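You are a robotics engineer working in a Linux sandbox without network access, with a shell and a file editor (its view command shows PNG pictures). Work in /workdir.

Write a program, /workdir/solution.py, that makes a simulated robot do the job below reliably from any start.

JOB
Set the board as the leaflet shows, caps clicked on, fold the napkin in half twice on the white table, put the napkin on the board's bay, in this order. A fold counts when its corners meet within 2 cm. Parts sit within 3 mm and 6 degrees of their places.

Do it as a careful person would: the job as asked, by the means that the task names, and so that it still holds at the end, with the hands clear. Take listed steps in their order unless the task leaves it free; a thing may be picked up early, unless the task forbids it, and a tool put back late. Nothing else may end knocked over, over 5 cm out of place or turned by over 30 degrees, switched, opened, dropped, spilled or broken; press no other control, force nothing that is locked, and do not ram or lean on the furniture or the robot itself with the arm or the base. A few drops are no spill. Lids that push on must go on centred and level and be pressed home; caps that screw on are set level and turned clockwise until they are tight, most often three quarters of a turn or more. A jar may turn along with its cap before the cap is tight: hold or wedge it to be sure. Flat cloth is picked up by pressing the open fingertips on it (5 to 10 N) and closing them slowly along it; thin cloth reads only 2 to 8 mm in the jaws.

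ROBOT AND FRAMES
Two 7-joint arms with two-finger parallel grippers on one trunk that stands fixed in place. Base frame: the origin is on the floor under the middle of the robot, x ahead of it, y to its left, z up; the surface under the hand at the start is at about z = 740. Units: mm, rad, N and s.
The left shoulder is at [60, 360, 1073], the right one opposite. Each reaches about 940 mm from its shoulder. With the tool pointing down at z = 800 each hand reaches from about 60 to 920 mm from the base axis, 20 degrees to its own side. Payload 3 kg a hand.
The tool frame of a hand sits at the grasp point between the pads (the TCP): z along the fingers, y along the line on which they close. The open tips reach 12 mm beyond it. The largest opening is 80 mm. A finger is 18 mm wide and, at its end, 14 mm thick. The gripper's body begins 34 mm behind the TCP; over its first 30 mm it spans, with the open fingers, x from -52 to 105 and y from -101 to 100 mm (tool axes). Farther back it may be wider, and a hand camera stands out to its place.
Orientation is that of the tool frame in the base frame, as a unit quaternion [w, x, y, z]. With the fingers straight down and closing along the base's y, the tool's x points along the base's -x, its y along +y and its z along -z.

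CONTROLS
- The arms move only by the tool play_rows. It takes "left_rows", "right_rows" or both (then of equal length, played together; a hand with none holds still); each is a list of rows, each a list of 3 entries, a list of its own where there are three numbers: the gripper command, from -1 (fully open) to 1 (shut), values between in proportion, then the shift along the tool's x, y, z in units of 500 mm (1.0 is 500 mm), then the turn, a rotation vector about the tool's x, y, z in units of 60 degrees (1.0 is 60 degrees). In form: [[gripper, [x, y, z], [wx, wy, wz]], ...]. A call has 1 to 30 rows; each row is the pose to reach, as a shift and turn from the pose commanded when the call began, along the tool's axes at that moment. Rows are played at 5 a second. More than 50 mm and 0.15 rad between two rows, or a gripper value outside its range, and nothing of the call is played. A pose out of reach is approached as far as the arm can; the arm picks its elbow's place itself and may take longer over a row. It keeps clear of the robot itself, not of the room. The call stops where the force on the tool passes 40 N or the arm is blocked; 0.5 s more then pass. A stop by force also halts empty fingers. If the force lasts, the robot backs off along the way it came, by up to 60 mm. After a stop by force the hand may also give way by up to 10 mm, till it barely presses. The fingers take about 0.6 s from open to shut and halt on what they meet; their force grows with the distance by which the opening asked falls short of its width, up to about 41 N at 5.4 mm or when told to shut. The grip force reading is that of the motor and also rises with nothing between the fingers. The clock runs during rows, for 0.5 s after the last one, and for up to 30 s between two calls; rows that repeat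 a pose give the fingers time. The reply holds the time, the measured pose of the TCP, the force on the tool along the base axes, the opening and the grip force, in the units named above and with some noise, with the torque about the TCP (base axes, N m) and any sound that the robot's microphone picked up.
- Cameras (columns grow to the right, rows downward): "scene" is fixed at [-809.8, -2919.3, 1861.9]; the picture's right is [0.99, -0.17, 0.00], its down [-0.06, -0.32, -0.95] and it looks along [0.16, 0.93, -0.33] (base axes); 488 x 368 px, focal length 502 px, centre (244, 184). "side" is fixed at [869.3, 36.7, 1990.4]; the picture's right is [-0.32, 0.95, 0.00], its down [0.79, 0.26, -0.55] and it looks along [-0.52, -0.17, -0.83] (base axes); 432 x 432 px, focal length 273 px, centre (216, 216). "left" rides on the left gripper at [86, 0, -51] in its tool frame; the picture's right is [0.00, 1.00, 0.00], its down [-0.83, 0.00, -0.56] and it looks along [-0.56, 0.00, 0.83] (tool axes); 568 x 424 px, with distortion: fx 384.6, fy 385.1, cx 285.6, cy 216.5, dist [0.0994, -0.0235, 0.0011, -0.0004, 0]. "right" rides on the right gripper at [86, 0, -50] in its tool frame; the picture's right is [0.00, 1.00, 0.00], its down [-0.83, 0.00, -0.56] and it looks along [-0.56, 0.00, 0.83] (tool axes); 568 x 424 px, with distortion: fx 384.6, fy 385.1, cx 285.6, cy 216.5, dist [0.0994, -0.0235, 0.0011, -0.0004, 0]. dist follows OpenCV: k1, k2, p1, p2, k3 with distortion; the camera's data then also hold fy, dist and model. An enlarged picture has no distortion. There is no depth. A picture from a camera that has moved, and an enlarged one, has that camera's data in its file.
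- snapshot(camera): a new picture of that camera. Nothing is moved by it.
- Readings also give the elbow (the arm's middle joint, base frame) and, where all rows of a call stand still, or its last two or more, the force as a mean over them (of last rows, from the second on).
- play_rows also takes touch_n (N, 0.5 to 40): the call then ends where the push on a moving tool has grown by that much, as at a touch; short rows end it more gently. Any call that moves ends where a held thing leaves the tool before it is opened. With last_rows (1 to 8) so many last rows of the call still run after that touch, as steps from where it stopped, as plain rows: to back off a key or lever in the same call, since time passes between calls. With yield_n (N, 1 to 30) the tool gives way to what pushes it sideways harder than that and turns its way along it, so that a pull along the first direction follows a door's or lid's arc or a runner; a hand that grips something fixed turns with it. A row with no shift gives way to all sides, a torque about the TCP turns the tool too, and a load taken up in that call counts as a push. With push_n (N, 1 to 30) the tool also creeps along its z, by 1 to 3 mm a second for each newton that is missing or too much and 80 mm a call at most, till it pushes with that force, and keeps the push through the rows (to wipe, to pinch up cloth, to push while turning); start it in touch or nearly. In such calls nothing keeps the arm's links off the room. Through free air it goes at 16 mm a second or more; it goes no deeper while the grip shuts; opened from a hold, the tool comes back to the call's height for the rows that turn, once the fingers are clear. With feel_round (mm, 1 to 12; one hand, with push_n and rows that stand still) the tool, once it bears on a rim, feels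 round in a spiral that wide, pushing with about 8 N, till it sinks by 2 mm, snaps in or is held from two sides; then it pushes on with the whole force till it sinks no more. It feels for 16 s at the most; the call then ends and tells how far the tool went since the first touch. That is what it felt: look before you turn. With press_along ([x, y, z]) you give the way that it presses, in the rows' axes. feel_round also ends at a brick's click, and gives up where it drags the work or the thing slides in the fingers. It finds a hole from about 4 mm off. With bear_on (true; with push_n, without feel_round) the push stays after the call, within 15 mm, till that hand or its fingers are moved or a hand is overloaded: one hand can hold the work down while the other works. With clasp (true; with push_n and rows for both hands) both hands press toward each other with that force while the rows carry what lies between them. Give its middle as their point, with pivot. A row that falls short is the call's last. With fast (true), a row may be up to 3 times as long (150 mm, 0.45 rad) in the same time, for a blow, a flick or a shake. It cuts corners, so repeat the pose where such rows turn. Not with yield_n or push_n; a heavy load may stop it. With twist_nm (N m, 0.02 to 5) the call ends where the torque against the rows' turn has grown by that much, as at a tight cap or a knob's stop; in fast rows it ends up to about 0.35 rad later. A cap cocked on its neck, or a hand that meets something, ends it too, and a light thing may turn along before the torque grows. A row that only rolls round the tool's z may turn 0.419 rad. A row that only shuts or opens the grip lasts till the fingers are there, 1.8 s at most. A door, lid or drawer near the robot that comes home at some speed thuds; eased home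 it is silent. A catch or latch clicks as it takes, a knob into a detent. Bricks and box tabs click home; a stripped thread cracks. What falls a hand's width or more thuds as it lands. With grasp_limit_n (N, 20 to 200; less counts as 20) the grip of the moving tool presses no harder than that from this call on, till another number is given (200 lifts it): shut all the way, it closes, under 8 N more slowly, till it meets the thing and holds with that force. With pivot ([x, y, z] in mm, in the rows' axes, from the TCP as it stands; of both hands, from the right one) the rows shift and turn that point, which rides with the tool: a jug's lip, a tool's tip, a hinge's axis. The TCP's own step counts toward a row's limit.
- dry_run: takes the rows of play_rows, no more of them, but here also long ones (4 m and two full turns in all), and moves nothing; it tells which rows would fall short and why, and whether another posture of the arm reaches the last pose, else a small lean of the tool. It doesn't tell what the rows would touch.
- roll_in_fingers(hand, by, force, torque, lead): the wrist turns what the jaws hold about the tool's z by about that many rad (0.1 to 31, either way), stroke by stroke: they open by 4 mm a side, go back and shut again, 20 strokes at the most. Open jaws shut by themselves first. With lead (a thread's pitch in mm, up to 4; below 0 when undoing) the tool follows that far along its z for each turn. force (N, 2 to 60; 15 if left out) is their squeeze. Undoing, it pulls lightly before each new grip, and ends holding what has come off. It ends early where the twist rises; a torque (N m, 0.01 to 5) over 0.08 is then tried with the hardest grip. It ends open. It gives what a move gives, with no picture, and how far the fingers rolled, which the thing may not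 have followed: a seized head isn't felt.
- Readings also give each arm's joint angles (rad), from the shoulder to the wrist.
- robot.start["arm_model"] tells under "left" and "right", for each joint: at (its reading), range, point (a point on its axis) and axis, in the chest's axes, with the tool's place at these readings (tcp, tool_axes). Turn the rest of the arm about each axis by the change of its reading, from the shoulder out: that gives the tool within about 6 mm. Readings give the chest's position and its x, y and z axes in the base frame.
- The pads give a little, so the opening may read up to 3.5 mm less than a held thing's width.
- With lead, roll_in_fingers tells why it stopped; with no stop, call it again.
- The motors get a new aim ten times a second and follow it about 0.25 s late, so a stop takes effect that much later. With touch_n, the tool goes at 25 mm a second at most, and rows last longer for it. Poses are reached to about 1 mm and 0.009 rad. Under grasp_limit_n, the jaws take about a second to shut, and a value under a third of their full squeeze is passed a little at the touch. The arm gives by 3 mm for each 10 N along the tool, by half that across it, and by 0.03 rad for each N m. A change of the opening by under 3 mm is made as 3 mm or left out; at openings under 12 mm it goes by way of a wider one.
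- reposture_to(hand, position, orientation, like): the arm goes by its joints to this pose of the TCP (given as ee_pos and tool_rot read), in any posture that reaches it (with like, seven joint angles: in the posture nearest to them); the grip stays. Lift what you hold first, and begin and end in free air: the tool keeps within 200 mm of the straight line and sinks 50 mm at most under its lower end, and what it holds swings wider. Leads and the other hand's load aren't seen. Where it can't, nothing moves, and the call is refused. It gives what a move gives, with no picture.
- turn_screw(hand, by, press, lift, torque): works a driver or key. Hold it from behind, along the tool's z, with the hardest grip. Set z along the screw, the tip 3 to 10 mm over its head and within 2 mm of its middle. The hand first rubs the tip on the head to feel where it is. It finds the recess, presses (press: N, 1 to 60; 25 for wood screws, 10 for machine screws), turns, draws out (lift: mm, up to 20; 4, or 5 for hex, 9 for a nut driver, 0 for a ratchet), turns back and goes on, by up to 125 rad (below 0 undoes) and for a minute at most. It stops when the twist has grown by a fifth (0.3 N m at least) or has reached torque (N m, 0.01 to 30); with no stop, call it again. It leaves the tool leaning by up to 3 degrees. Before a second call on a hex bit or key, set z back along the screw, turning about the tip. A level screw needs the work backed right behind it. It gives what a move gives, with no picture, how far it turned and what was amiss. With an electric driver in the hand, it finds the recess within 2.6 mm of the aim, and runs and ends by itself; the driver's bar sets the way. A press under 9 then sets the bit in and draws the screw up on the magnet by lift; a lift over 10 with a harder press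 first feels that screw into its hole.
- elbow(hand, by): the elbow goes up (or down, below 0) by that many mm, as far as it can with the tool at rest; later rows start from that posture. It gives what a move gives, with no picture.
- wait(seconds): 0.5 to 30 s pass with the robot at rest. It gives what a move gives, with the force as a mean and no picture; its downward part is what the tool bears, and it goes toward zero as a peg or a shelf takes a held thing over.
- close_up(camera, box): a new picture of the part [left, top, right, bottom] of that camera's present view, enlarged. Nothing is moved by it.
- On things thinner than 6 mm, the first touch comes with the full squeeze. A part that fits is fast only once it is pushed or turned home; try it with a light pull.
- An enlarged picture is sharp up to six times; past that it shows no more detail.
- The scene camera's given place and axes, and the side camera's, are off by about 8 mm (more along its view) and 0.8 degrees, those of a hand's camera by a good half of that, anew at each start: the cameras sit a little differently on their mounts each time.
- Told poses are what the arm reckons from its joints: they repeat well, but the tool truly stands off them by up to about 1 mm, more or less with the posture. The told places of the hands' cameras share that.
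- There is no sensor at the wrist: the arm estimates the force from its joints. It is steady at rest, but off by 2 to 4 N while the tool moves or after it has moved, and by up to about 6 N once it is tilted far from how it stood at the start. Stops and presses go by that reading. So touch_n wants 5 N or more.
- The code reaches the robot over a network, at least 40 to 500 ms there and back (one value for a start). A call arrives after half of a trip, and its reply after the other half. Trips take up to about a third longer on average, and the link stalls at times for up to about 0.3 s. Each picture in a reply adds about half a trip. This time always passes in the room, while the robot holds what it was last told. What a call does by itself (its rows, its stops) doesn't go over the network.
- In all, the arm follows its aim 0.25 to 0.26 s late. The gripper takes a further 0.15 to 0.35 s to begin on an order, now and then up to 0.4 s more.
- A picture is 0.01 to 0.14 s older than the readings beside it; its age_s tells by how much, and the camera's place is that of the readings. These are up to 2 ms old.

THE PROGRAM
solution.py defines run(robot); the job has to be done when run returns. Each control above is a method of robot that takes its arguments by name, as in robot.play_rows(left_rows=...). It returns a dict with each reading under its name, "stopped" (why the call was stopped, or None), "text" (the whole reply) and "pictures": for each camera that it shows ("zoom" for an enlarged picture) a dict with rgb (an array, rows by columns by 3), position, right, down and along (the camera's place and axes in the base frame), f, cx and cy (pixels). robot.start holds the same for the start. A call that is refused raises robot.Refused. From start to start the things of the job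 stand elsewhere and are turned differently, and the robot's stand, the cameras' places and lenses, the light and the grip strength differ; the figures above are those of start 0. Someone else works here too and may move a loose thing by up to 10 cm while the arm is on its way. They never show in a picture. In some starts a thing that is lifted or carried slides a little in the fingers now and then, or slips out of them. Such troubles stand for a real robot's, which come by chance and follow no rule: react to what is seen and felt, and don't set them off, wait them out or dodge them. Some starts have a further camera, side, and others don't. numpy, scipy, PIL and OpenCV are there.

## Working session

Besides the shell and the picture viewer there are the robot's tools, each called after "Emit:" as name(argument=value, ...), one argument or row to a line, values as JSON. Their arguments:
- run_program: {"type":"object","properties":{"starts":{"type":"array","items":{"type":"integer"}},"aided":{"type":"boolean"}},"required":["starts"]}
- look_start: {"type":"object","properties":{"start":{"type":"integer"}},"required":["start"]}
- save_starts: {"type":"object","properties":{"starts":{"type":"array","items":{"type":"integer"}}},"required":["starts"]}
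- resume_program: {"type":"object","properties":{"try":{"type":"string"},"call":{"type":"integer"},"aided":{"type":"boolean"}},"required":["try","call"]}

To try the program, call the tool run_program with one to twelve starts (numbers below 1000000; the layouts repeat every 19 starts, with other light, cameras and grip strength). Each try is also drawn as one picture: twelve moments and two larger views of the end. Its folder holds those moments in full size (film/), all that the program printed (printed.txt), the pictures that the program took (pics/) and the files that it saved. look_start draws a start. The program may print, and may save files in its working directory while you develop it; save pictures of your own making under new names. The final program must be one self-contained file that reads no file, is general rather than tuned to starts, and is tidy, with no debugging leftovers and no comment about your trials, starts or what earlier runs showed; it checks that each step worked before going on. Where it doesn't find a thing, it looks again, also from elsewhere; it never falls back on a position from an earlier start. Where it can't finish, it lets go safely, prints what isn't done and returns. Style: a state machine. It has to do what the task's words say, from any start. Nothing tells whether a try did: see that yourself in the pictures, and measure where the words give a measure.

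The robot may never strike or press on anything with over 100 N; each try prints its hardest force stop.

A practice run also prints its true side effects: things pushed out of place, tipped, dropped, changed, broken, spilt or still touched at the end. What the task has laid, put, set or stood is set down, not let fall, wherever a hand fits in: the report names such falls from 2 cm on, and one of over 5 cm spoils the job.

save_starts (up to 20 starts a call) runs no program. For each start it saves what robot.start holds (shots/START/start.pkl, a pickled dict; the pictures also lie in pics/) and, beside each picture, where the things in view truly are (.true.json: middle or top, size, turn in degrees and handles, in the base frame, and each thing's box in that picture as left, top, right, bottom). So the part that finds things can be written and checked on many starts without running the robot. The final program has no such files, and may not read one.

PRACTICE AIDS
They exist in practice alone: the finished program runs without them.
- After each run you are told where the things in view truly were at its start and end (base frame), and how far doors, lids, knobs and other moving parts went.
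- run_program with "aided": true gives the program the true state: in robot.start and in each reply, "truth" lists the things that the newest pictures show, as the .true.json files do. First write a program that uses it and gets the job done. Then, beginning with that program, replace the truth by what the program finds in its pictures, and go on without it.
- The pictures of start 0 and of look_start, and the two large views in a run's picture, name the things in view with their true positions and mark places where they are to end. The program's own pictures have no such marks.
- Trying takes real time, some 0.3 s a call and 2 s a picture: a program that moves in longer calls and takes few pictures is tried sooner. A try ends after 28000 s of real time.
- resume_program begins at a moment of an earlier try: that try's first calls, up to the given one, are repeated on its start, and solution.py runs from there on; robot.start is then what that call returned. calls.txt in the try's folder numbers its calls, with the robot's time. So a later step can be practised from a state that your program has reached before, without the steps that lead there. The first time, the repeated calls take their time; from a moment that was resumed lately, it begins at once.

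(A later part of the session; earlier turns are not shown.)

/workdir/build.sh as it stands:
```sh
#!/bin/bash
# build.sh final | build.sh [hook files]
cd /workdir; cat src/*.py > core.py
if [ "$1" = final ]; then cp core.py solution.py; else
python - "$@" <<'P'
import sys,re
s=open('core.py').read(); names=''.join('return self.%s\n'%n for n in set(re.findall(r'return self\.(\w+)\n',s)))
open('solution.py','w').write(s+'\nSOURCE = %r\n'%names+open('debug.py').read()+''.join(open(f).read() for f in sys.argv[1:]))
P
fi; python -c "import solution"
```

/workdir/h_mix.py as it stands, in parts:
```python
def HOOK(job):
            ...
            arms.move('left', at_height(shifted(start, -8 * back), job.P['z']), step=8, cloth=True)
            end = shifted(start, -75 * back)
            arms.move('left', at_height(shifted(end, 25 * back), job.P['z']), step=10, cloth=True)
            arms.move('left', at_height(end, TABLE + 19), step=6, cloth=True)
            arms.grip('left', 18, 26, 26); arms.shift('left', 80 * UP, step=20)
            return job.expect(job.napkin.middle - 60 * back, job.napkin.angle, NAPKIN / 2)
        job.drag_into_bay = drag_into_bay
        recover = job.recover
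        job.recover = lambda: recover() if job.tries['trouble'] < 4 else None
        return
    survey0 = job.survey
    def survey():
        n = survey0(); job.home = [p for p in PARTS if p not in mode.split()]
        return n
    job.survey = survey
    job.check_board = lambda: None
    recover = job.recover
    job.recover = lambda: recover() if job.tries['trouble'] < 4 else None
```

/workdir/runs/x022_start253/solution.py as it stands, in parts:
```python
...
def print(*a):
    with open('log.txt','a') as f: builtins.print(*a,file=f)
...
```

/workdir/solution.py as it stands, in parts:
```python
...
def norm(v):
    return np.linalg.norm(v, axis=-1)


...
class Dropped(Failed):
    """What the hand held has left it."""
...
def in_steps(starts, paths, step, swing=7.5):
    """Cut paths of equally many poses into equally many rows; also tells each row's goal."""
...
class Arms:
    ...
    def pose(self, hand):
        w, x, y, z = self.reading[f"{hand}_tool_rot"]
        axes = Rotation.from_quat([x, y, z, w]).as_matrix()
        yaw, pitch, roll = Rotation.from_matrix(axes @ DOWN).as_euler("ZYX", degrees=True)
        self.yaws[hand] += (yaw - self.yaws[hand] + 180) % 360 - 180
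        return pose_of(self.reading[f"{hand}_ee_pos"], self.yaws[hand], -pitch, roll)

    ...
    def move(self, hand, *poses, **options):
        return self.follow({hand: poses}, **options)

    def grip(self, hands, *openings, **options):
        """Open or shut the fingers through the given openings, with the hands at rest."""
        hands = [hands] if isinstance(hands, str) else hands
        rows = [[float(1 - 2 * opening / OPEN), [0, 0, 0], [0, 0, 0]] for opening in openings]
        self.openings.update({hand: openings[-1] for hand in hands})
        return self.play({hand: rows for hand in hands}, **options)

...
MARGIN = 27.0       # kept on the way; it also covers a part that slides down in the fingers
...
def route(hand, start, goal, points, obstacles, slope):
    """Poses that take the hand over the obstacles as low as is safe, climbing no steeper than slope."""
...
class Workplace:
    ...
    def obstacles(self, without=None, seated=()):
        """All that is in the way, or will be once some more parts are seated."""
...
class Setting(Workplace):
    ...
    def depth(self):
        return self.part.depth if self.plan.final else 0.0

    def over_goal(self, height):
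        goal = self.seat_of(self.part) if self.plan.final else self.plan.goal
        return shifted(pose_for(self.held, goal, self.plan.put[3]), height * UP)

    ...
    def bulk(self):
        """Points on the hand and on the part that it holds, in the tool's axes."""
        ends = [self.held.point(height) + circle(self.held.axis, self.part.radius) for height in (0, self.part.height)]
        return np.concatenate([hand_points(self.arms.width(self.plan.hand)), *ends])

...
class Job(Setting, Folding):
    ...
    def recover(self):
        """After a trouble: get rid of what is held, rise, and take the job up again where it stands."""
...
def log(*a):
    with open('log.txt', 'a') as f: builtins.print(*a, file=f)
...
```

```bash
cd /workdir; python - <<'E'
s=open('h_mix.py').read()
s=s.replace('''    survey0 = job.survey
''','''    if 'inject' in job.P:
        carry0 = job.carry
        def carry():
            if job.part.name != job.P['inject'] or job.tries['injected']: return carry0()
            job.tries['injected'] = 1; arms = job.arms; hand = job.plan.hand; log('STATE inject')
            way = route(hand, arms.pose(hand), job.over_goal(job.depth() + MARGIN), job.bulk(), job.obstacles(), 0.8)
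            fine = in_steps({hand: arms.pose(hand)}, {hand: way}, 10)[0][hand]
            k = next((i for i, p in enumerate(fine) if norm((p - fine[0])[:2]) > job.P.get('far', 40)), len(fine) - 1)
            arms.move(hand, *fine[:k + 1], step=20)
            p = arms.pose(hand); p[2] += 8; p[3] += job.P.get('swing', 0); arms.move(hand, p); p[4] += job.P.get('tip', 30)
            arms.move(hand, p); arms.grip(hand, 80, 80); arms.grip(hand, 0, 0)
            raise Dropped('injected')
        job.carry = carry
    survey0 = job.survey
''')
s=s.replace("job.recover = lambda: recover() if job.tries['trouble'] < 4 else None\n","job.recover = lambda: recover() if job.tries['trouble'] < 5 else None\n")
open('h_mix.py','w').write(s)
E
cat > h_var.py <<'E'
BASE = dict()
VAR = {}
B0 = 874
for i, s in enumerate([B0 + 0, B0 + 5, B0 + 6, B0 + 17, B0 + 19, B0 + 24, B0 + 25]):
    VAR[s] = dict(dummy=2, last=(6, 4.5)[i % 2])
VAR[B0 + 1] = dict(mode='glass', inject='glass', tip=-30)
VAR[B0 + 9] = dict(mode='glass', inject='glass', tip=-32, far=170)
VAR[B0 + 11] = dict(mode='cup carafe', inject='carafe', tip=-35, far=20)
VAR[B0 + 13] = dict(mode='atomiser', inject='atomiser', tip=25, far=30)
VAR[B0 + 16] = dict(mode='dish', inject='dish', tip=-55, far=30)
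E
./build.sh h_mix.py h_var.py; python -c "
import solution; print(sorted(solution.VAR))"
```

```text
[874, 875, 879, 880, 883, 885, 887, 890, 891, 893, 898, 899]
```

Emit:
run_program(
  starts=[874,875,879,880,883,885,887,890,891,893,898,899],
  aided=true,
)

```text
start 874: the program ran to its end; ended at 382 s after 172 calls; force stops 0; side effects: none; picture: runs/045_start874/film.png
truly, at the start (base frame, mm): small martini glass middle [675.0, 222.0, 796.0], turned 63.0 degrees; copper cup middle [652.0, -3.0, 761.0], turned 176.0 degrees; olive dish middle [451.0, -311.0, 753.0], turned 174.0 degrees; vermouth atomiser middle [384.0, -330.0, 778.0], turned -99.0 degrees; small carafe middle [777.0, -339.0, 784.0], turned -33.0 degrees; carafe stopper middle [765.0, 179.0, 752.0], turned 30.0 degrees; atomiser cap middle [721.0, -190.0, 752.0], turned -12.0 degrees; napkin middle [478.0, 105.0, 740.0], its own corners [[345.0, 241.0, 741.0], [341.0, -19.0, 742.0], [604.0, -26.0, 741.0], [608.0, 234.0, 741.0]], 100% lying open; white table top [675.0, 410.0, 740.0], turned 90.0 degrees; board's bay top [450.0, -160.0, 753.0], turned -90.0 degrees; martini board middle [515.0, -160.0, 751.0], turned -90.0 degrees; lemon bitters bottle middle [525.0, -495.0, 792.0], turned 12.0 degrees; plum bitters bottle middle [607.0, -495.0, 792.0], turned 12.0 degrees; small holder middle [660.0, 104.0, 746.0], turned -90.0 degrees; orange bitters bottle middle [690.0, -495.0, 792.0], turned 0.0 degrees; leaflet middle [927.0, -136.0, 873.0], turned -91.0 degrees
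truly, at the end (base frame, mm): small martini glass middle [675.0, 222.0, 796.0], turned 63.0 degrees; copper cup middle [652.0, -3.0, 761.0], turned 176.0 degrees; olive dish middle [451.0, -311.0, 753.0], turned 174.0 degrees; vermouth atomiser middle [384.0, -330.0, 778.0], turned -99.0 degrees; small carafe middle [777.0, -339.0, 784.0], turned -33.0 degrees; napkin middle [433.0, -160.0, 757.0], its own corners [[391.0, -91.0, 757.0], [405.0, -74.0, 754.0], [404.0, -74.0, 754.0], [406.0, -87.0, 756.0]], 28% lying open; white table top [675.0, 410.0, 740.0], turned 90.0 degrees; board's bay top [450.0, -160.0, 753.0], turned -90.0 degrees; martini board middle [515.0, -160.0, 751.0], turned -90.0 degrees; green dasher middle [464.0, -570.0, 772.0], turned 90.0 degrees; purple dasher middle [464.0, -620.0, 772.0], turned 90.0 degrees; red dust cap middle [412.0, -570.0, 757.0], turned 90.0 degrees; yellow dust cap middle [412.0, -620.0, 757.0], turned 90.0 degrees; orange dasher middle [464.0, -520.0, 772.0], turned 90.0 degrees; blue dust cap middle [412.0, -520.0, 757.0], turned 90.0 degrees; lemon bitters bottle middle [525.0, -495.0, 792.0], turned 12.0 degrees

start 875: the program ran to its end; ended at 603 s after 247 calls; force stops 0; side effects: none; picture: runs/045_start875/film.png
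truly, at the start (base frame, mm): small martini glass middle [709.0, 279.0, 796.0], turned 79.0 degrees; copper cup middle [762.0, 52.0, 761.0], turned 104.0 degrees; olive dish middle [568.0, -259.0, 753.0], turned -177.0 degrees; vermouth atomiser middle [781.0, -254.0, 778.0], turned -109.0 degrees; small carafe middle [774.0, -190.0, 784.0], turned -75.0 degrees; carafe stopper middle [772.0, 239.0, 752.0], turned 61.0 degrees; atomiser cap middle [604.0, 44.0, 753.0], turned -51.0 degrees; napkin middle [528.0, 155.0, 740.0], its own corners [[395.0, 291.0, 741.0], [391.0, 31.0, 742.0], [654.0, 24.0, 741.0], [658.0, 284.0, 741.0]], 100% lying open; white table top [725.0, 460.0, 740.0], turned 90.0 degrees; board's bay top [500.0, -110.0, 753.0], turned -90.0 degrees; lemon bitters bottle middle [575.0, -445.0, 792.0], turned 12.0 degrees; plum bitters bottle middle [657.0, -445.0, 792.0], turned 12.0 degrees; martini board middle [565.0, -110.0, 751.0], turned -90.0 degrees; orange dasher middle [514.0, -470.0, 772.0], turned 90.0 degrees; orange bitters bottle middle [740.0, -445.0, 792.0], turned 0.0 degrees; small holder middle [710.0, 154.0, 746.0], turned -90.0 degrees
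truly, at the end (base frame, mm): small martini glass middle [778.0, 238.0, 767.0], turned 93.0 degrees; copper cup middle [762.0, 52.0, 761.0], turned 104.0 degrees; olive dish middle [568.0, -259.0, 753.0], turned -177.0 degrees; vermouth atomiser middle [781.0, -254.0, 778.0], turned -109.0 degrees; small carafe middle [774.0, -190.0, 784.0], turned -75.0 degrees; napkin middle [528.0, 155.0, 740.0], its own corners [[395.0, 291.0, 741.0], [391.0, 31.0, 742.0], [654.0, 24.0, 741.0], [658.0, 284.0, 741.0]], 100% lying open; white table top [725.0, 460.0, 740.0], turned 90.0 degrees; board's bay top [500.0, -110.0, 753.0], turned -90.0 degrees; martini board middle [565.0, -110.0, 751.0], turned -90.0 degrees; leaflet middle [941.0, -18.0, 873.0], turned -97.0 degrees; plum bitters bottle middle [657.0, -445.0, 792.0], turned 12.0 degrees; orange bitters bottle middle [740.0, -445.0, 792.0], turned 0.0 degrees; green t-shirt middle [554.0, 651.0, 753.0], its own corners (two of the hem, then the upper outer ends) [[748.0, 426.0, 742.0], [749.0, 847.0, 741.0], [429.0, 905.0, 752.0], [444.0, 418.0, 776.0]], the middle of its top edge [417.0, 662.0, 743.0], 45% lying open; lemon bitters bottle middle [575.0, -445.0, 792.0], turned 12.0 degrees; small holder middle [710.0, 154.0, 746.0], turned -90.0 degrees
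carry: injected
examine: the glass is not where it was seen
approach: the glass is not where it was seen
search: the glass is nowhere to be seen
approach: the glass is not where it was seen

start 879: the program ran to its end; ended at 308 s after 164 calls; force stops 0; side effects: none; picture: runs/045_start879/film.png
truly, at the start (base frame, mm): small martini glass middle [817.0, 171.0, 796.0], turned 115.0 degrees; copper cup middle [769.0, -1.0, 761.0], turned -139.0 degrees; olive dish middle [547.0, -333.0, 753.0], turned -118.0 degrees; vermouth atomiser middle [438.0, -355.0, 778.0], turned -178.0 degrees; small carafe middle [777.0, -99.0, 784.0], turned 155.0 degrees; napkin middle [517.0, 113.0, 740.0], its own corners [[362.0, 224.0, 741.0], [402.0, -32.0, 742.0], [662.0, 5.0, 741.0], [622.0, 262.0, 741.0]], 100% lying open; white table top [725.0, 410.0, 740.0], turned 90.0 degrees; board's bay top [500.0, -160.0, 753.0], turned -90.0 degrees; green t-shirt middle [554.0, 601.0, 753.0], its own corners (two of the hem, then the upper outer ends) [[748.0, 376.0, 742.0], [749.0, 797.0, 741.0], [429.0, 855.0, 752.0], [444.0, 368.0, 776.0]], the middle of its top edge [417.0, 612.0, 743.0], 45% lying open; martini board middle [565.0, -160.0, 751.0], turned -90.0 degrees; lemon bitters bottle middle [575.0, -495.0, 792.0], turned 12.0 degrees; orange dasher middle [514.0, -520.0, 772.0], turned 90.0 degrees; plum bitters bottle middle [657.0, -495.0, 792.0], turned 12.0 degrees; folded green t-shirt middle [573.0, 1026.0, 769.0], turned -89.0 degrees; orange bitters bottle middle [740.0, -495.0, 792.0], turned 0.0 degrees; folded green t-shirt middle [590.0, 1031.0, 749.0], turned -91.0 degrees
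truly, at the end (base frame, mm): small martini glass middle [817.0, 171.0, 796.0], turned 115.0 degrees; copper cup middle [769.0, -1.0, 761.0], turned -139.0 degrees; olive dish middle [547.0, -333.0, 753.0], turned -118.0 degrees; vermouth atomiser middle [438.0, -355.0, 778.0], turned -178.0 degrees; small carafe middle [777.0, -99.0, 784.0], turned 155.0 degrees; napkin middle [484.0, -167.0, 757.0], its own corners [[440.0, -88.0, 759.0], [450.0, -93.0, 754.0], [447.0, -95.0, 754.0], [451.0, -84.0, 754.0]], 27% lying open; white table top [725.0, 410.0, 740.0], turned 90.0 degrees; board's bay top [500.0, -160.0, 753.0], turned -90.0 degrees; martini board middle [565.0, -160.0, 751.0], turned -90.0 degrees; red dust cap middle [462.0, -570.0, 757.0], turned 90.0 degrees; yellow dust cap middle [462.0, -620.0, 757.0], turned 90.0 degrees; green dasher middle [514.0, -570.0, 772.0], turned 90.0 degrees; blue dust cap middle [462.0, -520.0, 757.0], turned 90.0 degrees; purple dasher middle [514.0, -620.0, 772.0], turned 90.0 degrees; orange dasher middle [514.0, -520.0, 772.0], turned 90.0 degrees; purple dust cap middle [462.0, -670.0, 757.0], turned 90.0 degrees

start 880: the program ran to its end; ended at 284 s after 167 calls; force stops 0; side effects: none; picture: runs/045_start880/film.png
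truly, at the start (base frame, mm): small martini glass middle [814.0, 233.0, 796.0], turned 113.0 degrees; copper cup middle [731.0, -47.0, 761.0], turned 79.0 degrees; olive dish middle [473.0, -387.0, 753.0], turned 62.0 degrees; vermouth atomiser middle [561.0, -405.0, 778.0], turned 94.0 degrees; small carafe middle [713.0, -374.0, 784.0], turned -126.0 degrees; carafe stopper middle [737.0, 184.0, 752.0], turned 158.0 degrees; atomiser cap middle [798.0, 13.0, 752.0], turned -44.0 degrees; napkin middle [521.0, 95.0, 740.0], its own corners [[396.0, 239.0, 741.0], [377.0, -20.0, 742.0], [639.0, -42.0, 741.0], [658.0, 217.0, 741.0]], 100% lying open; white table top [725.0, 360.0, 740.0], turned 90.0 degrees; board's bay top [500.0, -210.0, 753.0], turned -90.0 degrees; lemon bitters bottle middle [575.0, -545.0, 792.0], turned 12.0 degrees; martini board middle [565.0, -210.0, 751.0], turned -90.0 degrees; orange dasher middle [514.0, -570.0, 772.0], turned 90.0 degrees; blue dust cap middle [462.0, -570.0, 757.0], turned 90.0 degrees; plum bitters bottle middle [657.0, -545.0, 792.0], turned 12.0 degrees; small holder middle [710.0, 54.0, 746.0], turned -90.0 degrees
truly, at the end (base frame, mm): small martini glass middle [814.0, 233.0, 796.0], turned 113.0 degrees; copper cup middle [731.0, -47.0, 761.0], turned 79.0 degrees; olive dish middle [473.0, -387.0, 753.0], turned 62.0 degrees; vermouth atomiser middle [561.0, -405.0, 778.0], turned 94.0 degrees; small carafe middle [713.0, -374.0, 784.0], turned -126.0 degrees; napkin middle [496.0, -208.0, 756.0], its own corners [[482.0, -122.0, 758.0], [485.0, -119.0, 754.0], [483.0, -128.0, 755.0], [491.0, -122.0, 754.0]], 28% lying open; white table top [725.0, 360.0, 740.0], turned 90.0 degrees; board's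 bay top [500.0, -210.0, 753.0], turned -90.0 degrees; martini board middle [565.0, -210.0, 751.0], turned -90.0 degrees; blue dust cap middle [462.0, -570.0, 757.0], turned 90.0 degrees; red dust cap middle [462.0, -620.0, 757.0], turned 90.0 degrees; orange dasher middle [514.0, -570.0, 772.0], turned 90.0 degrees; green dasher middle [514.0, -620.0, 772.0], turned 90.0 degrees; yellow dust cap middle [462.0, -670.0, 757.0], turned 90.0 degrees; purple dasher middle [514.0, -670.0, 772.0], turned 90.0 degrees; lemon bitters bottle middle [575.0, -545.0, 792.0], turned 12.0 degrees

start 883: the program ran to its end; ended at 181 s after 109 calls; force stops 0; side effects: none; picture: runs/045_start883/film.png
truly, at the start (base frame, mm): small martini glass middle [783.0, 268.0, 796.0], turned 31.0 degrees; copper cup middle [823.0, 58.0, 761.0], turned -90.0 degrees; olive dish middle [782.0, -268.0, 753.0], turned -37.0 degrees; vermouth atomiser middle [449.0, -250.0, 778.0], turned 120.0 degrees; small carafe middle [695.0, -263.0, 784.0], turned -151.0 degrees; carafe stopper middle [844.0, 170.0, 752.0], turned -175.0 degrees; atomiser cap middle [661.0, 191.0, 753.0], turned -168.0 degrees; napkin middle [578.0, 155.0, 740.0], its own corners [[445.0, 291.0, 741.0], [441.0, 31.0, 742.0], [704.0, 24.0, 741.0], [708.0, 284.0, 741.0]], 100% lying open; white table top [775.0, 460.0, 740.0], turned 90.0 degrees; board's bay top [550.0, -110.0, 753.0], turned -90.0 degrees; lemon bitters bottle middle [625.0, -445.0, 792.0], turned 12.0 degrees; plum bitters bottle middle [707.0, -445.0, 792.0], turned 12.0 degrees; martini board middle [615.0, -110.0, 751.0], turned -90.0 degrees; orange dasher middle [564.0, -470.0, 772.0], turned 90.0 degrees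; orange bitters bottle middle [790.0, -445.0, 792.0], turned 0.0 degrees; dasher holder middle [538.0, -595.0, 747.0], turned -90.0 degrees
truly, at the end (base frame, mm): small martini glass middle [741.0, -45.0, 809.0], turned 6.0 degrees; copper cup middle [823.0, 58.0, 761.0], turned -90.0 degrees; olive dish middle [782.0, -268.0, 753.0], turned -37.0 degrees; vermouth atomiser middle [449.0, -250.0, 778.0], turned 120.0 degrees; small carafe middle [695.0, -263.0, 784.0], turned -151.0 degrees; carafe stopper middle [844.0, 170.0, 752.0], turned -175.0 degrees; napkin middle [578.0, 155.0, 740.0], its own corners [[445.0, 291.0, 741.0], [441.0, 31.0, 742.0], [704.0, 24.0, 741.0], [708.0, 284.0, 741.0]], 100% lying open; white table top [775.0, 460.0, 740.0], turned 90.0 degrees; board's bay top [550.0, -110.0, 753.0], turned -90.0 degrees; martini board middle [615.0, -110.0, 751.0], turned -90.0 degrees; leaflet middle [981.0, -104.0, 873.0], turned -95.0 degrees; small holder middle [760.0, 154.0, 746.0], turned -90.0 degrees; yellow dust cap middle [512.0, -570.0, 757.0], turned 90.0 degrees; purple dust cap middle [512.0, -620.0, 757.0], turned 90.0 degrees; red dust cap middle [512.0, -520.0, 757.0], turned 90.0 degrees; orange dust cap middle [512.0, -670.0, 757.0], turned 90.0 degrees
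carry: the left hand cannot reach its goal

start 885: the program ran to its end; ended at 376 s after 186 calls; force stops 0; side effects: none; picture: runs/045_start885/film.png
truly, at the start (base frame, mm): small martini glass middle [633.0, 299.0, 796.0], turned -55.0 degrees; copper cup middle [674.0, -1.0, 761.0], turned 172.0 degrees; olive dish middle [507.0, -335.0, 753.0], turned 180.0 degrees; vermouth atomiser middle [647.0, -304.0, 778.0], turned 41.0 degrees; small carafe middle [742.0, -359.0, 784.0], turned -57.0 degrees; atomiser cap middle [726.0, -186.0, 752.0], turned -120.0 degrees; napkin middle [478.0, 105.0, 740.0], its own corners [[345.0, 241.0, 741.0], [341.0, -19.0, 742.0], [604.0, -26.0, 741.0], [608.0, 234.0, 741.0]], 100% lying open; white table top [675.0, 410.0, 740.0], turned 90.0 degrees; board's bay top [450.0, -160.0, 753.0], turned -90.0 degrees; martini board middle [515.0, -160.0, 751.0], turned -90.0 degrees; lemon bitters bottle middle [525.0, -495.0, 792.0], turned 12.0 degrees; plum bitters bottle middle [607.0, -495.0, 792.0], turned 12.0 degrees; small holder middle [660.0, 104.0, 746.0], turned -90.0 degrees; orange bitters bottle middle [690.0, -495.0, 792.0], turned 0.0 degrees; leaflet middle [896.0, -90.0, 873.0], turned -96.0 degrees; dasher holder middle [438.0, -645.0, 747.0], turned -90.0 degrees
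truly, at the end (base frame, mm): small martini glass middle [633.0, 299.0, 796.0], turned -55.0 degrees; copper cup middle [639.0, -221.0, 774.0], turned 160.0 degrees; olive dish middle [507.0, -335.0, 753.0], turned 180.0 degrees; vermouth atomiser middle [647.0, -304.0, 778.0], turned 41.0 degrees; small carafe middle [640.0, -221.0, 801.0], turned -90.0 degrees; atomiser cap middle [726.0, -186.0, 752.0], turned -120.0 degrees; napkin middle [478.0, 105.0, 740.0], its own corners [[345.0, 241.0, 741.0], [341.0, -19.0, 742.0], [604.0, -26.0, 741.0], [608.0, 234.0, 741.0]], 100% lying open; white table top [675.0, 410.0, 740.0], turned 90.0 degrees; board's bay top [450.0, -160.0, 753.0], turned -90.0 degrees; martini board middle [515.0, -160.0, 751.0], turned -90.0 degrees; leaflet middle [896.0, -90.0, 873.0], turned -96.0 degrees; green t-shirt middle [504.0, 601.0, 753.0], its own corners (two of the hem, then the upper outer ends) [[698.0, 376.0, 742.0], [699.0, 796.0, 741.0], [379.0, 855.0, 752.0], [394.0, 368.0, 776.0]], the middle of its top edge [367.0, 612.0, 743.0], 45% lying open; plum bitters bottle middle [607.0, -495.0, 792.0], turned 12.0 degrees; orange bitters bottle middle [690.0, -495.0, 792.0], turned 0.0 degrees; lemon bitters bottle middle [525.0, -495.0, 792.0], turned 12.0 degrees; small holder middle [660.0, 104.0, 746.0], turned -90.0 degrees
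carry: injected

start 887: the program ran to its end; ended at 504 s after 272 calls; force stops 0; side effects: none; picture: runs/045_start887/film.png
truly, at the start (base frame, mm): small martini glass middle [751.0, 230.0, 796.0], turned 16.0 degrees; copper cup middle [781.0, -97.0, 761.0], turned -85.0 degrees; olive dish middle [721.0, -369.0, 753.0], turned -98.0 degrees; vermouth atomiser middle [473.0, -394.0, 778.0], turned 84.0 degrees; small carafe middle [647.0, -380.0, 784.0], turned 137.0 degrees; carafe stopper middle [798.0, 10.0, 752.0], turned -53.0 degrees; atomiser cap middle [597.0, 19.0, 753.0], turned 128.0 degrees; napkin middle [528.0, 55.0, 740.0], its own corners [[395.0, 191.0, 741.0], [391.0, -69.0, 742.0], [654.0, -76.0, 741.0], [658.0, 184.0, 741.0]], 100% lying open; white table top [725.0, 360.0, 740.0], turned 90.0 degrees; board's bay top [500.0, -210.0, 753.0], turned -90.0 degrees; small holder middle [710.0, 54.0, 746.0], turned -90.0 degrees; martini board middle [565.0, -210.0, 751.0], turned -90.0 degrees; lemon bitters bottle middle [575.0, -545.0, 792.0], turned 12.0 degrees; plum bitters bottle middle [657.0, -545.0, 792.0], turned 12.0 degrees
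truly, at the end (base frame, mm): small martini glass middle [751.0, 230.0, 796.0], turned 16.0 degrees; copper cup middle [781.0, -97.0, 761.0], turned -85.0 degrees; olive dish middle [721.0, -369.0, 753.0], turned -98.0 degrees; vermouth atomiser middle [624.0, -283.0, 791.0], turned 67.0 degrees; small carafe middle [647.0, -380.0, 784.0], turned 137.0 degrees; napkin middle [528.0, 55.0, 740.0], its own corners [[395.0, 191.0, 741.0], [391.0, -69.0, 742.0], [654.0, -76.0, 741.0], [658.0, 184.0, 741.0]], 100% lying open; white table top [725.0, 360.0, 740.0], turned 90.0 degrees; board's bay top [500.0, -210.0, 753.0], turned -90.0 degrees; martini board middle [565.0, -210.0, 751.0], turned -90.0 degrees; plum bitters bottle middle [657.0, -545.0, 792.0], turned 12.0 degrees; lemon bitters bottle middle [575.0, -545.0, 792.0], turned 12.0 degrees; orange bitters bottle middle [740.0, -545.0, 792.0], turned 0.0 degrees; green t-shirt middle [554.0, 551.0, 753.0], its own corners (two of the hem, then the upper outer ends) [[748.0, 326.0, 742.0], [749.0, 747.0, 741.0], [429.0, 805.0, 752.0], [444.0, 318.0, 776.0]], the middle of its top edge [417.0, 562.0, 743.0], 45% lying open; orange dasher middle [514.0, -570.0, 772.0], turned 90.0 degrees; leaflet middle [933.0, -162.0, 873.0], turned -88.0 degrees; blue dust cap middle [462.0, -570.0, 757.0], turned 90.0 degrees
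carry: injected
grasp: the right hand cannot reach its goal
set_down: the atomiser does not go into its place

start 890: the program ran to its end; ended at 458 s after 303 calls; force stops 0; side effects: none; picture: runs/045_start890/film.png
truly, at the start (base frame, mm): small martini glass middle [696.0, 199.0, 796.0], turned 175.0 degrees; copper cup middle [587.0, -7.0, 761.0], turned 92.0 degrees; olive dish middle [484.0, -321.0, 753.0], turned -49.0 degrees; vermouth atomiser middle [308.0, -356.0, 778.0], turned -62.0 degrees; small carafe middle [618.0, -333.0, 784.0], turned -51.0 degrees; carafe stopper middle [480.0, 108.0, 753.0], turned -177.0 degrees; atomiser cap middle [530.0, 204.0, 753.0], turned -122.0 degrees; napkin middle [428.0, 105.0, 740.0], its own corners [[295.0, 241.0, 741.0], [291.0, -19.0, 742.0], [554.0, -26.0, 741.0], [558.0, 234.0, 741.0]], 100% lying open; white table top [625.0, 410.0, 740.0], turned 90.0 degrees; board's bay top [400.0, -160.0, 753.0], turned -90.0 degrees; leaflet middle [768.0, -132.0, 873.0], turned -92.0 degrees; martini board middle [465.0, -160.0, 751.0], turned -90.0 degrees; small holder middle [610.0, 104.0, 746.0], turned -90.0 degrees; orange bitters bottle middle [640.0, -495.0, 792.0], turned 0.0 degrees; plum bitters bottle middle [557.0, -495.0, 792.0], turned 12.0 degrees; lemon bitters bottle middle [475.0, -495.0, 792.0], turned 12.0 degrees
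truly, at the end (base frame, mm): small martini glass middle [696.0, 199.0, 796.0], turned 175.0 degrees; copper cup middle [587.0, -7.0, 761.0], turned 92.0 degrees; olive dish middle [501.0, -331.0, 762.0], turned 76.0 degrees; vermouth atomiser middle [308.0, -356.0, 778.0], turned -62.0 degrees; small carafe middle [618.0, -333.0, 784.0], turned -51.0 degrees; atomiser cap middle [530.0, 204.0, 753.0], turned -122.0 degrees; napkin middle [428.0, 105.0, 740.0], its own corners [[295.0, 241.0, 741.0], [291.0, -19.0, 742.0], [554.0, -26.0, 741.0], [558.0, 234.0, 741.0]], 100% lying open; white table top [625.0, 410.0, 740.0], turned 90.0 degrees; board's bay top [400.0, -160.0, 753.0], turned -90.0 degrees; green dasher middle [414.0, -570.0, 772.0], turned 90.0 degrees; purple dasher middle [414.0, -620.0, 772.0], turned 90.0 degrees; lemon bitters bottle middle [475.0, -495.0, 792.0], turned 12.0 degrees; orange dasher middle [414.0, -520.0, 772.0], turned 90.0 degrees; red dust cap middle [362.0, -570.0, 757.0], turned 90.0 degrees; red dasher middle [414.0, -670.0, 772.0], turned 90.0 degrees; yellow dust cap middle [362.0, -620.0, 757.0], turned 90.0 degrees
carry: injected
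search: the dish is nowhere to be seen
search: the dish is nowhere to be seen
search: the dish is nowhere to be seen
search: the dish is nowhere to be seen

start 891: the program ran to its end; ended at 332 s after 169 calls; force stops 0; side effects: none; picture: runs/045_start891/film.png
truly, at the start (base frame, mm): small martini glass middle [758.0, 89.0, 796.0], turned 47.0 degrees; copper cup middle [646.0, 294.0, 761.0], turned 114.0 degrees; olive dish middle [359.0, -368.0, 753.0], turned 112.0 degrees; vermouth atomiser middle [708.0, -419.0, 778.0], turned 26.0 degrees; small carafe middle [433.0, -362.0, 784.0], turned 0.0 degrees; carafe stopper middle [641.0, 171.0, 752.0], turned 93.0 degrees; atomiser cap middle [642.0, 218.0, 752.0], turned 118.0 degrees; napkin middle [462.0, 66.0, 740.0], its own corners [[313.0, 185.0, 741.0], [340.0, -73.0, 742.0], [601.0, -50.0, 741.0], [575.0, 209.0, 741.0]], 100% lying open; white table top [675.0, 360.0, 740.0], turned 90.0 degrees; board's bay top [450.0, -210.0, 753.0], turned -90.0 degrees; martini board middle [515.0, -210.0, 751.0], turned -90.0 degrees; small holder middle [660.0, 54.0, 746.0], turned -90.0 degrees; lemon bitters bottle middle [525.0, -545.0, 792.0], turned 12.0 degrees; plum bitters bottle middle [607.0, -545.0, 792.0], turned 12.0 degrees; orange bitters bottle middle [690.0, -545.0, 792.0], turned 0.0 degrees; leaflet middle [904.0, -194.0, 873.0], turned -91.0 degrees
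truly, at the end (base frame, mm): small martini glass middle [758.0, 89.0, 796.0], turned 47.0 degrees; copper cup middle [646.0, 294.0, 761.0], turned 114.0 degrees; olive dish middle [359.0, -368.0, 753.0], turned 112.0 degrees; vermouth atomiser middle [708.0, -419.0, 778.0], turned 26.0 degrees; small carafe middle [433.0, -363.0, 784.0], turned 0.0 degrees; napkin middle [465.0, -210.0, 757.0], its own corners [[478.0, -123.0, 759.0], [485.0, -122.0, 754.0], [484.0, -131.0, 755.0], [489.0, -128.0, 756.0]], 27% lying open; board's bay top [450.0, -210.0, 753.0], turned -90.0 degrees; martini board middle [515.0, -210.0, 751.0], turned -90.0 degrees; orange dasher middle [464.0, -570.0, 772.0], turned 90.0 degrees; green dasher middle [464.0, -620.0, 772.0], turned 90.0 degrees; lemon bitters bottle middle [525.0, -545.0, 792.0], turned 12.0 degrees; blue dust cap middle [412.0, -570.0, 757.0], turned 90.0 degrees; red dust cap middle [412.0, -620.0, 757.0], turned 90.0 degrees; purple dasher middle [464.0, -670.0, 772.0], turned 90.0 degrees; yellow dust cap middle [412.0, -670.0, 757.0], turned 90.0 degrees; red dasher middle [464.0, -720.0, 772.0], turned 90.0 degrees

start 893: the program ran to its end; ended at 363 s after 178 calls; force stops 0; side effects: none; picture: runs/045_start893/film.png
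truly, at the start (base frame, mm): small martini glass middle [675.0, 222.0, 796.0], turned 63.0 degrees; copper cup middle [652.0, -3.0, 761.0], turned 176.0 degrees; olive dish middle [451.0, -311.0, 753.0], turned 174.0 degrees; vermouth atomiser middle [384.0, -330.0, 778.0], turned -99.0 degrees; small carafe middle [777.0, -339.0, 784.0], turned -33.0 degrees; carafe stopper middle [765.0, 179.0, 752.0], turned 30.0 degrees; atomiser cap middle [721.0, -190.0, 752.0], turned -12.0 degrees; napkin middle [478.0, 105.0, 740.0], its own corners [[345.0, 241.0, 741.0], [341.0, -19.0, 742.0], [604.0, -26.0, 741.0], [608.0, 234.0, 741.0]], 100% lying open; white table top [675.0, 410.0, 740.0], turned 90.0 degrees; board's bay top [450.0, -160.0, 753.0], turned -90.0 degrees; martini board middle [515.0, -160.0, 751.0], turned -90.0 degrees; small holder middle [660.0, 104.0, 746.0], turned -90.0 degrees; lemon bitters bottle middle [525.0, -495.0, 792.0], turned 12.0 degrees; plum bitters bottle middle [607.0, -495.0, 792.0], turned 12.0 degrees; orange bitters bottle middle [690.0, -495.0, 792.0], turned 0.0 degrees; leaflet middle [927.0, -136.0, 873.0], turned -91.0 degrees
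truly, at the end (base frame, mm): small martini glass middle [675.0, 222.0, 796.0], turned 63.0 degrees; copper cup middle [652.0, -3.0, 761.0], turned 176.0 degrees; olive dish middle [451.0, -311.0, 753.0], turned 174.0 degrees; vermouth atomiser middle [384.0, -330.0, 778.0], turned -99.0 degrees; small carafe middle [777.0, -339.0, 784.0], turned -33.0 degrees; napkin middle [431.0, -160.0, 757.0], its own corners [[397.0, -80.0, 763.0], [398.0, -81.0, 754.0], [398.0, -86.0, 755.0], [405.0, -76.0, 754.0]], 27% lying open; white table top [675.0, 410.0, 740.0], turned 90.0 degrees; board's bay top [450.0, -160.0, 753.0], turned -90.0 degrees; martini board middle [515.0, -160.0, 751.0], turned -90.0 degrees; green dasher middle [464.0, -570.0, 772.0], turned 90.0 degrees; purple dasher middle [464.0, -620.0, 772.0], turned 90.0 degrees; red dust cap middle [412.0, -570.0, 757.0], turned 90.0 degrees; yellow dust cap middle [412.0, -620.0, 757.0], turned 90.0 degrees; orange dasher middle [464.0, -520.0, 772.0], turned 90.0 degrees; blue dust cap middle [412.0, -520.0, 757.0], turned 90.0 degrees; red dasher middle [464.0, -670.0, 772.0], turned 90.0 degrees

start 898: the program ran to its end; ended at 305 s after 175 calls; force stops 0; side effects: none; picture: runs/045_start898/film.png
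truly, at the start (base frame, mm): small martini glass middle [817.0, 171.0, 796.0], turned 115.0 degrees; copper cup middle [769.0, -1.0, 761.0], turned -139.0 degrees; olive dish middle [547.0, -333.0, 753.0], turned -118.0 degrees; vermouth atomiser middle [438.0, -355.0, 778.0], turned -178.0 degrees; small carafe middle [777.0, -99.0, 784.0], turned 155.0 degrees; carafe stopper middle [727.0, 289.0, 752.0], turned 71.0 degrees; atomiser cap middle [782.0, 162.0, 752.0], turned 30.0 degrees; napkin middle [517.0, 113.0, 740.0], its own corners [[362.0, 224.0, 741.0], [402.0, -32.0, 742.0], [662.0, 5.0, 741.0], [622.0, 262.0, 741.0]], 100% lying open; white table top [725.0, 410.0, 740.0], turned 90.0 degrees; board's bay top [500.0, -160.0, 753.0], turned -90.0 degrees; martini board middle [565.0, -160.0, 751.0], turned -90.0 degrees; lemon bitters bottle middle [575.0, -495.0, 792.0], turned 12.0 degrees; plum bitters bottle middle [657.0, -495.0, 792.0], turned 12.0 degrees; orange bitters bottle middle [740.0, -495.0, 792.0], turned 0.0 degrees; small holder middle [717.0, 124.0, 746.0], turned -83.0 degrees; leaflet middle [937.0, -104.0, 873.0], turned -94.0 degrees
truly, at the end (base frame, mm): small martini glass middle [817.0, 171.0, 796.0], turned 115.0 degrees; copper cup middle [769.0, -1.0, 761.0], turned -139.0 degrees; olive dish middle [547.0, -333.0, 753.0], turned -118.0 degrees; vermouth atomiser middle [438.0, -355.0, 778.0], turned -178.0 degrees; small carafe middle [777.0, -99.0, 784.0], turned 155.0 degrees; napkin middle [477.0, -166.0, 757.0], its own corners [[434.0, -88.0, 762.0], [442.0, -89.0, 754.0], [441.0, -95.0, 755.0], [445.0, -85.0, 754.0]], 27% lying open; white table top [725.0, 410.0, 740.0], turned 90.0 degrees; board's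 bay top [500.0, -160.0, 753.0], turned -90.0 degrees; martini board middle [565.0, -160.0, 751.0], turned -90.0 degrees; red dust cap middle [462.0, -570.0, 757.0], turned 90.0 degrees; yellow dust cap middle [462.0, -620.0, 757.0], turned 90.0 degrees; green dasher middle [514.0, -570.0, 772.0], turned 90.0 degrees; blue dust cap middle [462.0, -520.0, 757.0], turned 90.0 degrees; purple dasher middle [514.0, -620.0, 772.0], turned 90.0 degrees; orange dasher middle [514.0, -520.0, 772.0], turned 90.0 degrees; purple dust cap middle [462.0, -670.0, 757.0], turned 90.0 degrees

start 899: the program ran to its end; ended at 455 s after 297 calls; force stops 0; side effects: none; picture: runs/045_start899/film.png
truly, at the start (base frame, mm): small martini glass middle [814.0, 233.0, 796.0], turned 113.0 degrees; copper cup middle [731.0, -47.0, 761.0], turned 79.0 degrees; olive dish middle [473.0, -387.0, 753.0], turned 62.0 degrees; vermouth atomiser middle [561.0, -405.0, 778.0], turned 94.0 degrees; small carafe middle [713.0, -374.0, 784.0], turned -126.0 degrees; carafe stopper middle [737.0, 184.0, 752.0], turned 158.0 degrees; atomiser cap middle [798.0, 13.0, 752.0], turned -44.0 degrees; napkin middle [521.0, 95.0, 740.0], its own corners [[396.0, 239.0, 741.0], [377.0, -20.0, 742.0], [639.0, -42.0, 741.0], [658.0, 217.0, 741.0]], 100% lying open; white table top [725.0, 360.0, 740.0], turned 90.0 degrees; board's bay top [500.0, -210.0, 753.0], turned -90.0 degrees; small holder middle [710.0, 54.0, 746.0], turned -90.0 degrees; martini board middle [565.0, -210.0, 751.0], turned -90.0 degrees; lemon bitters bottle middle [575.0, -545.0, 792.0], turned 12.0 degrees; plum bitters bottle middle [657.0, -545.0, 792.0], turned 12.0 degrees; orange bitters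 bottle middle [740.0, -545.0, 792.0], turned 0.0 degrees
truly, at the end (base frame, mm): small martini glass middle [814.0, 233.0, 796.0], turned 113.0 degrees; copper cup middle [731.0, -47.0, 761.0], turned 79.0 degrees; olive dish middle [473.0, -387.0, 753.0], turned 62.0 degrees; vermouth atomiser middle [561.0, -405.0, 778.0], turned 94.0 degrees; small carafe middle [713.0, -374.0, 784.0], turned -126.0 degrees; napkin middle [519.0, -203.0, 757.0], its own corners [[521.0, -117.0, 759.0], [523.0, -114.0, 758.0], [524.0, -122.0, 756.0], [534.0, -119.0, 755.0]], 27% lying open; white table top [725.0, 360.0, 740.0], turned 90.0 degrees; board's bay top [500.0, -210.0, 753.0], turned -90.0 degrees; martini board middle [565.0, -210.0, 751.0], turned -90.0 degrees; blue dust cap middle [462.0, -570.0, 757.0], turned 90.0 degrees; red dust cap middle [462.0, -620.0, 757.0], turned 90.0 degrees; orange dasher middle [514.0, -570.0, 772.0], turned 90.0 degrees; green dasher middle [514.0, -620.0, 772.0], turned 90.0 degrees; yellow dust cap middle [462.0, -670.0, 757.0], turned 90.0 degrees; purple dasher middle [514.0, -670.0, 772.0], turned 90.0 degrees; lemon bitters bottle middle [575.0, -545.0, 792.0], turned 12.0 degrees
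```

```bash
cd /workdir; python t33.py 045 | cut -c1-220; python cs.py 045 | grep "w="
```

```text
045 874 {dummy=2,last=6} 10.3/5.4(0,15) 6.5/10.8(2,15) 5.3/8.4(0,0)L 5.3/8.3(0,0) 5.3/8.5(1,0) 5.3/8.4(1,1) 25.5/0.1(1,0) 25.5/0.0(0,0) | moved 92 spread 9 -> 17
045 874 {dummy=2,last=6} 11.4/5.1(-1,14) 6.5/0.4(0,0)L 6.5/0.4(0,0) 6.5/0.3(1,0) 5.7/0.3(0,0) 26.2/0.1(1,0) 26.2/0.1(0,0) | moved 68 spread 16 -> 19
045 874 {dummy=2,last=6} 12.2/0.0(0,1)L 12.2/0.3(0,14) 4.2/14.6(0,2)L 6.1/1.9(0,0) | moved 259 spread 19 -> 22
045 879 {dummy=2,last=4.5} 11.7/2.8(-3,14) 5.1/2.7(-1,2)L 4.7/1.0(-1,-2) 4.7/1.4(1,0) 4.9/1.9(0,3) 25.9/0.1(0,2) 25.9/0.0(0,-2) | moved 79 spread 11 -> 14
045 879 {dummy=2,last=4.5} 11.1/2.8(-2,15) 5.7/6.6(-2,13) 4.9/3.9(1,-1) 4.9/4.0(0,0) 5.3/4.8(1,1) 26.3/0.0(0,0) 26.3/0.0(-2,0) | moved 73 spread 14 -> 12
045 879 {dummy=2,last=4.5} 11.3/1.9(-5,13) 5.6/4.8(-1,3)L 5.5/5.2(0,0) | moved 258 spread 12 -> 12
045 880 {dummy=2,last=6} 12.0/0.7(-3,12) 7.6/7.5(-1,13) 6.0/0.4(1,-1)L 6.0/0.0(-1,-1) 6.0/0.2(0,0) 6.2/1.3(0,0) 25.8/0.1(0,-1) 25.8/0.0(0,0) | moved 79 spread 11 -> 13
045 880 {dummy=2,last=6} 12.0/1.0(-4,12) 7.1/7.2(0,14) 6.0/0.0(0,-1)L 5.8/0.0(0,-1) 5.8/0.3(1,-1) 6.2/1.9(-1,0) 26.2/0.0(-1,-1) 26.2/0.0(0,-1) | moved 76 spread 13 -> 14
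045 880 {dummy=2,last=6} 11.7/2.1(-4,14) 6.7/4.4(-1,13) 5.8/1.1(0,-3)L 5.5/0.2(0,-2) | moved 234 spread 14 -> 10
045 891 {dummy=2,last=4.5} 10.7/2.4(-3,14) 5.1/2.4(-1,15) 4.9/1.5(0,0) 4.9/1.2(0,0) 5.3/2.5(0,4) 26.4/0.1(0,2) 26.4/0.0(0,0) | moved 82 spread 12 -> 12
045 891 {dummy=2,last=4.5} 10.7/1.5(0,13) 4.4/2.3(0,14) 4.2/1.1(0,0) 4.2/2.0(0,0) 4.4/1.9(0,1) 26.4/0.0(0,1) 26.4/0.0(0,1) | moved 82 spread 12 -> 12
045 891 {dummy=2,last=4.5} 10.5/1.1(-4,12) 4.2/2.4(-2,13) 4.1/0.4(0,0) | moved 255 spread 13 -> 12
045 893 {dummy=2,last=6} 11.5/0.9(-1,0)L 11.8/0.7(0,13) 7.4/7.6(0,14) 5.8/0.9(0,0)L 5.8/0.2(0,0) 5.8/0.2(0,-1) 5.8/0.6(0,0) 25.9/0.0(0,-2) 25.9/0.0(0,0) | moved 85 spread 11 -> 11
045 893 {dummy=2,last=6} 10.2/0.4(0,0)L 12.2/0.4(0,11) 7.7/6.4(1,13) 6.4/0.9(0,-3) 6.4/0.5(0,-2) 6.4/1.0(0,0) 26.2/0.2(0,0) 26.2/0.0(0,0) | moved 93 spread 12 -> 11
045 893 {dummy=2,last=6} 12.2/2.0(-2,14) 8.0/8.0(0,15) 6.4/0.5(1,-3) | moved 262 spread 12 -> 12
045 898 {dummy=2,last=4.5} 10.9/3.0(-2,14) 5.0/2.2(0,2)L 4.6/1.7(0,-1) 4.6/2.4(0,-1) 5.0/3.1(0,1) 25.7/0.0(0,0) 25.7/0.0(0,0) | moved 84 spread 11 -> 15
045 898 {dummy=2,last=4.5} 11.6/2.2(-2,13) 5.3/3.9(0,14) 5.0/1.7(0,-1) 5.0/2.3(0,0) 5.3/3.6(0,0) 26.1/0.1(0,0) 26.1/0.0(0,0) | moved 89 spread 15 -> 16
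045 898 {dummy=2,last=4.5} 10.9/1.8(-3,16) 5.0/4.9(-1,1)L 5.0/5.6(0,-1) | moved 273 spread 15 -> 13
045 899 {dummy=2,last=6} 11.6/0.4(0,0)L 11.6/1.1(0,13) 6.9/5.4(0,13) 5.6/0.6(0,0)L 5.6/0.8(0,0) 5.6/0.9(0,1) 5.9/2.7(1,3) 26.1/0.1(0,1) 26.1/0.1(0,-1) | moved 83 spread 9 -> 10
045 899 {dummy=2,last=6} 11.6/0.5(-2,13) 6.6/4.0(-1,12) 5.6/0.6(0,0)L 5.3/0.0(0,0) 5.3/0.4(0,0) 5.9/1.5(1,2) 25.7/0.0(0,1) 25.7/0.0(0,0) | moved 77 spread 11 -> 10
045 899 {dummy=2,last=6} 11.2/0.6(-2,12) 5.9/4.9(0,14) 5.6/0.0(0,-1) | moved 22 spread 10 -> 11
045 899 {dummy=2,last=6} 11.6/2.3(-2,14) 6.3/4.1(0,15) 5.3/0.0(0,0)L 5.3/0.0(1,0) | moved 11 spread 12 -> 11
045 899 {dummy=2,last=6} 10.6/0.5(-1,14) 6.6/0.5(0,1)L 5.6/0.1(0,0) | moved 5 spread 11 -> 14
045 899 {dummy=2,last=6} 11.9/2.8(-2,12) 5.9/0.2(0,12) 5.9/0.1(0,0) | moved 1 spread 14 -> 14
045 899 {dummy=2,last=6} 11.2/0.5(-2,12) 5.9/3.3(-1,14) 5.0/0.2(0,-1) | moved 232 spread 14 -> 13
874 L0 {dummy=2,last=6} w=[2.3,2.3] firs:3 w=5.3 !L seco:10 turn:8 w=6.5 pinc:10 dumm:17 turn:16 !L w=6.5 pinc:17 dumm:19 turn:19 !L !L w=4.2 pinc:22 lift:22 down:25 drag:22
879 L5 {dummy=2,last=4.5} w=[2.2,2.2] firs:6 w=5.5 seco:12 turn:11 !L w=5.1 pinc:12 dumm:14 turn:14 w=5.7 pinc:13 dumm:12 !L w=5.6 pinc:13 lift:15 down:13 drag:12
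880 L6 {dummy=2,last=6} w=[2.3,2.3] firs:3 w=5.5 seco:10 turn:11 w=7.6 pinc:12 dumm:13 turn:13 w=7.1 pinc:13 dumm:14 w=6.7 pinc:12 !L lift:13 down:10 drag:10
891 L17 {dummy=2,last=4.5} w=[2.2,2.4] firs:3 w=5.6 seco:9 turn:12 w=5.1 pinc:12 dumm:12 turn:12 w=4.4 pinc:12 dumm:12 turn:13 w=4.2 pinc:13 lift:12 down:12 drag:12
893 L0 {dummy=2,last=6} w=[2.2,2.2] firs:3 w=5.4 seco:12 turn:11 !L w=7.4 pinc:12 dumm:11 turn:12 !L w=7.7 pinc:11 dumm:11 turn:12 w=8.0 pinc:12 lift:11 down:12 drag:12
898 L5 {dummy=2,last=4.5} w=[2.3,2.3] firs:3 !L w=5.0 seco:11 turn:11 !L w=5.0 pinc:15 dumm:15 turn:15 w=5.3 pinc:16 dumm:16 turn:15 !L w=5.0 pinc:15 lift:15 down:13 drag:13
899 L6 {dummy=2,last=6} w=[2.3,2.3] firs:3 w=5.6 seco:9 turn:8 !L w=6.9 pinc:10 dumm:10 turn:11 w=6.6 pinc:9 dumm:10 w=5.9 pinc:9 lift:11 down:11 drag:11 turn:12 w=6.3 pinc:12 !L lift:11 down:11 drag:11 !L w=6.6 pinc:15 lift:14 down:14 drag:14 w=5.9 pinc:15 lift:14 down:14 drag:14 w=5.9 pinc:15 lift:13 down:12 drag:13
```

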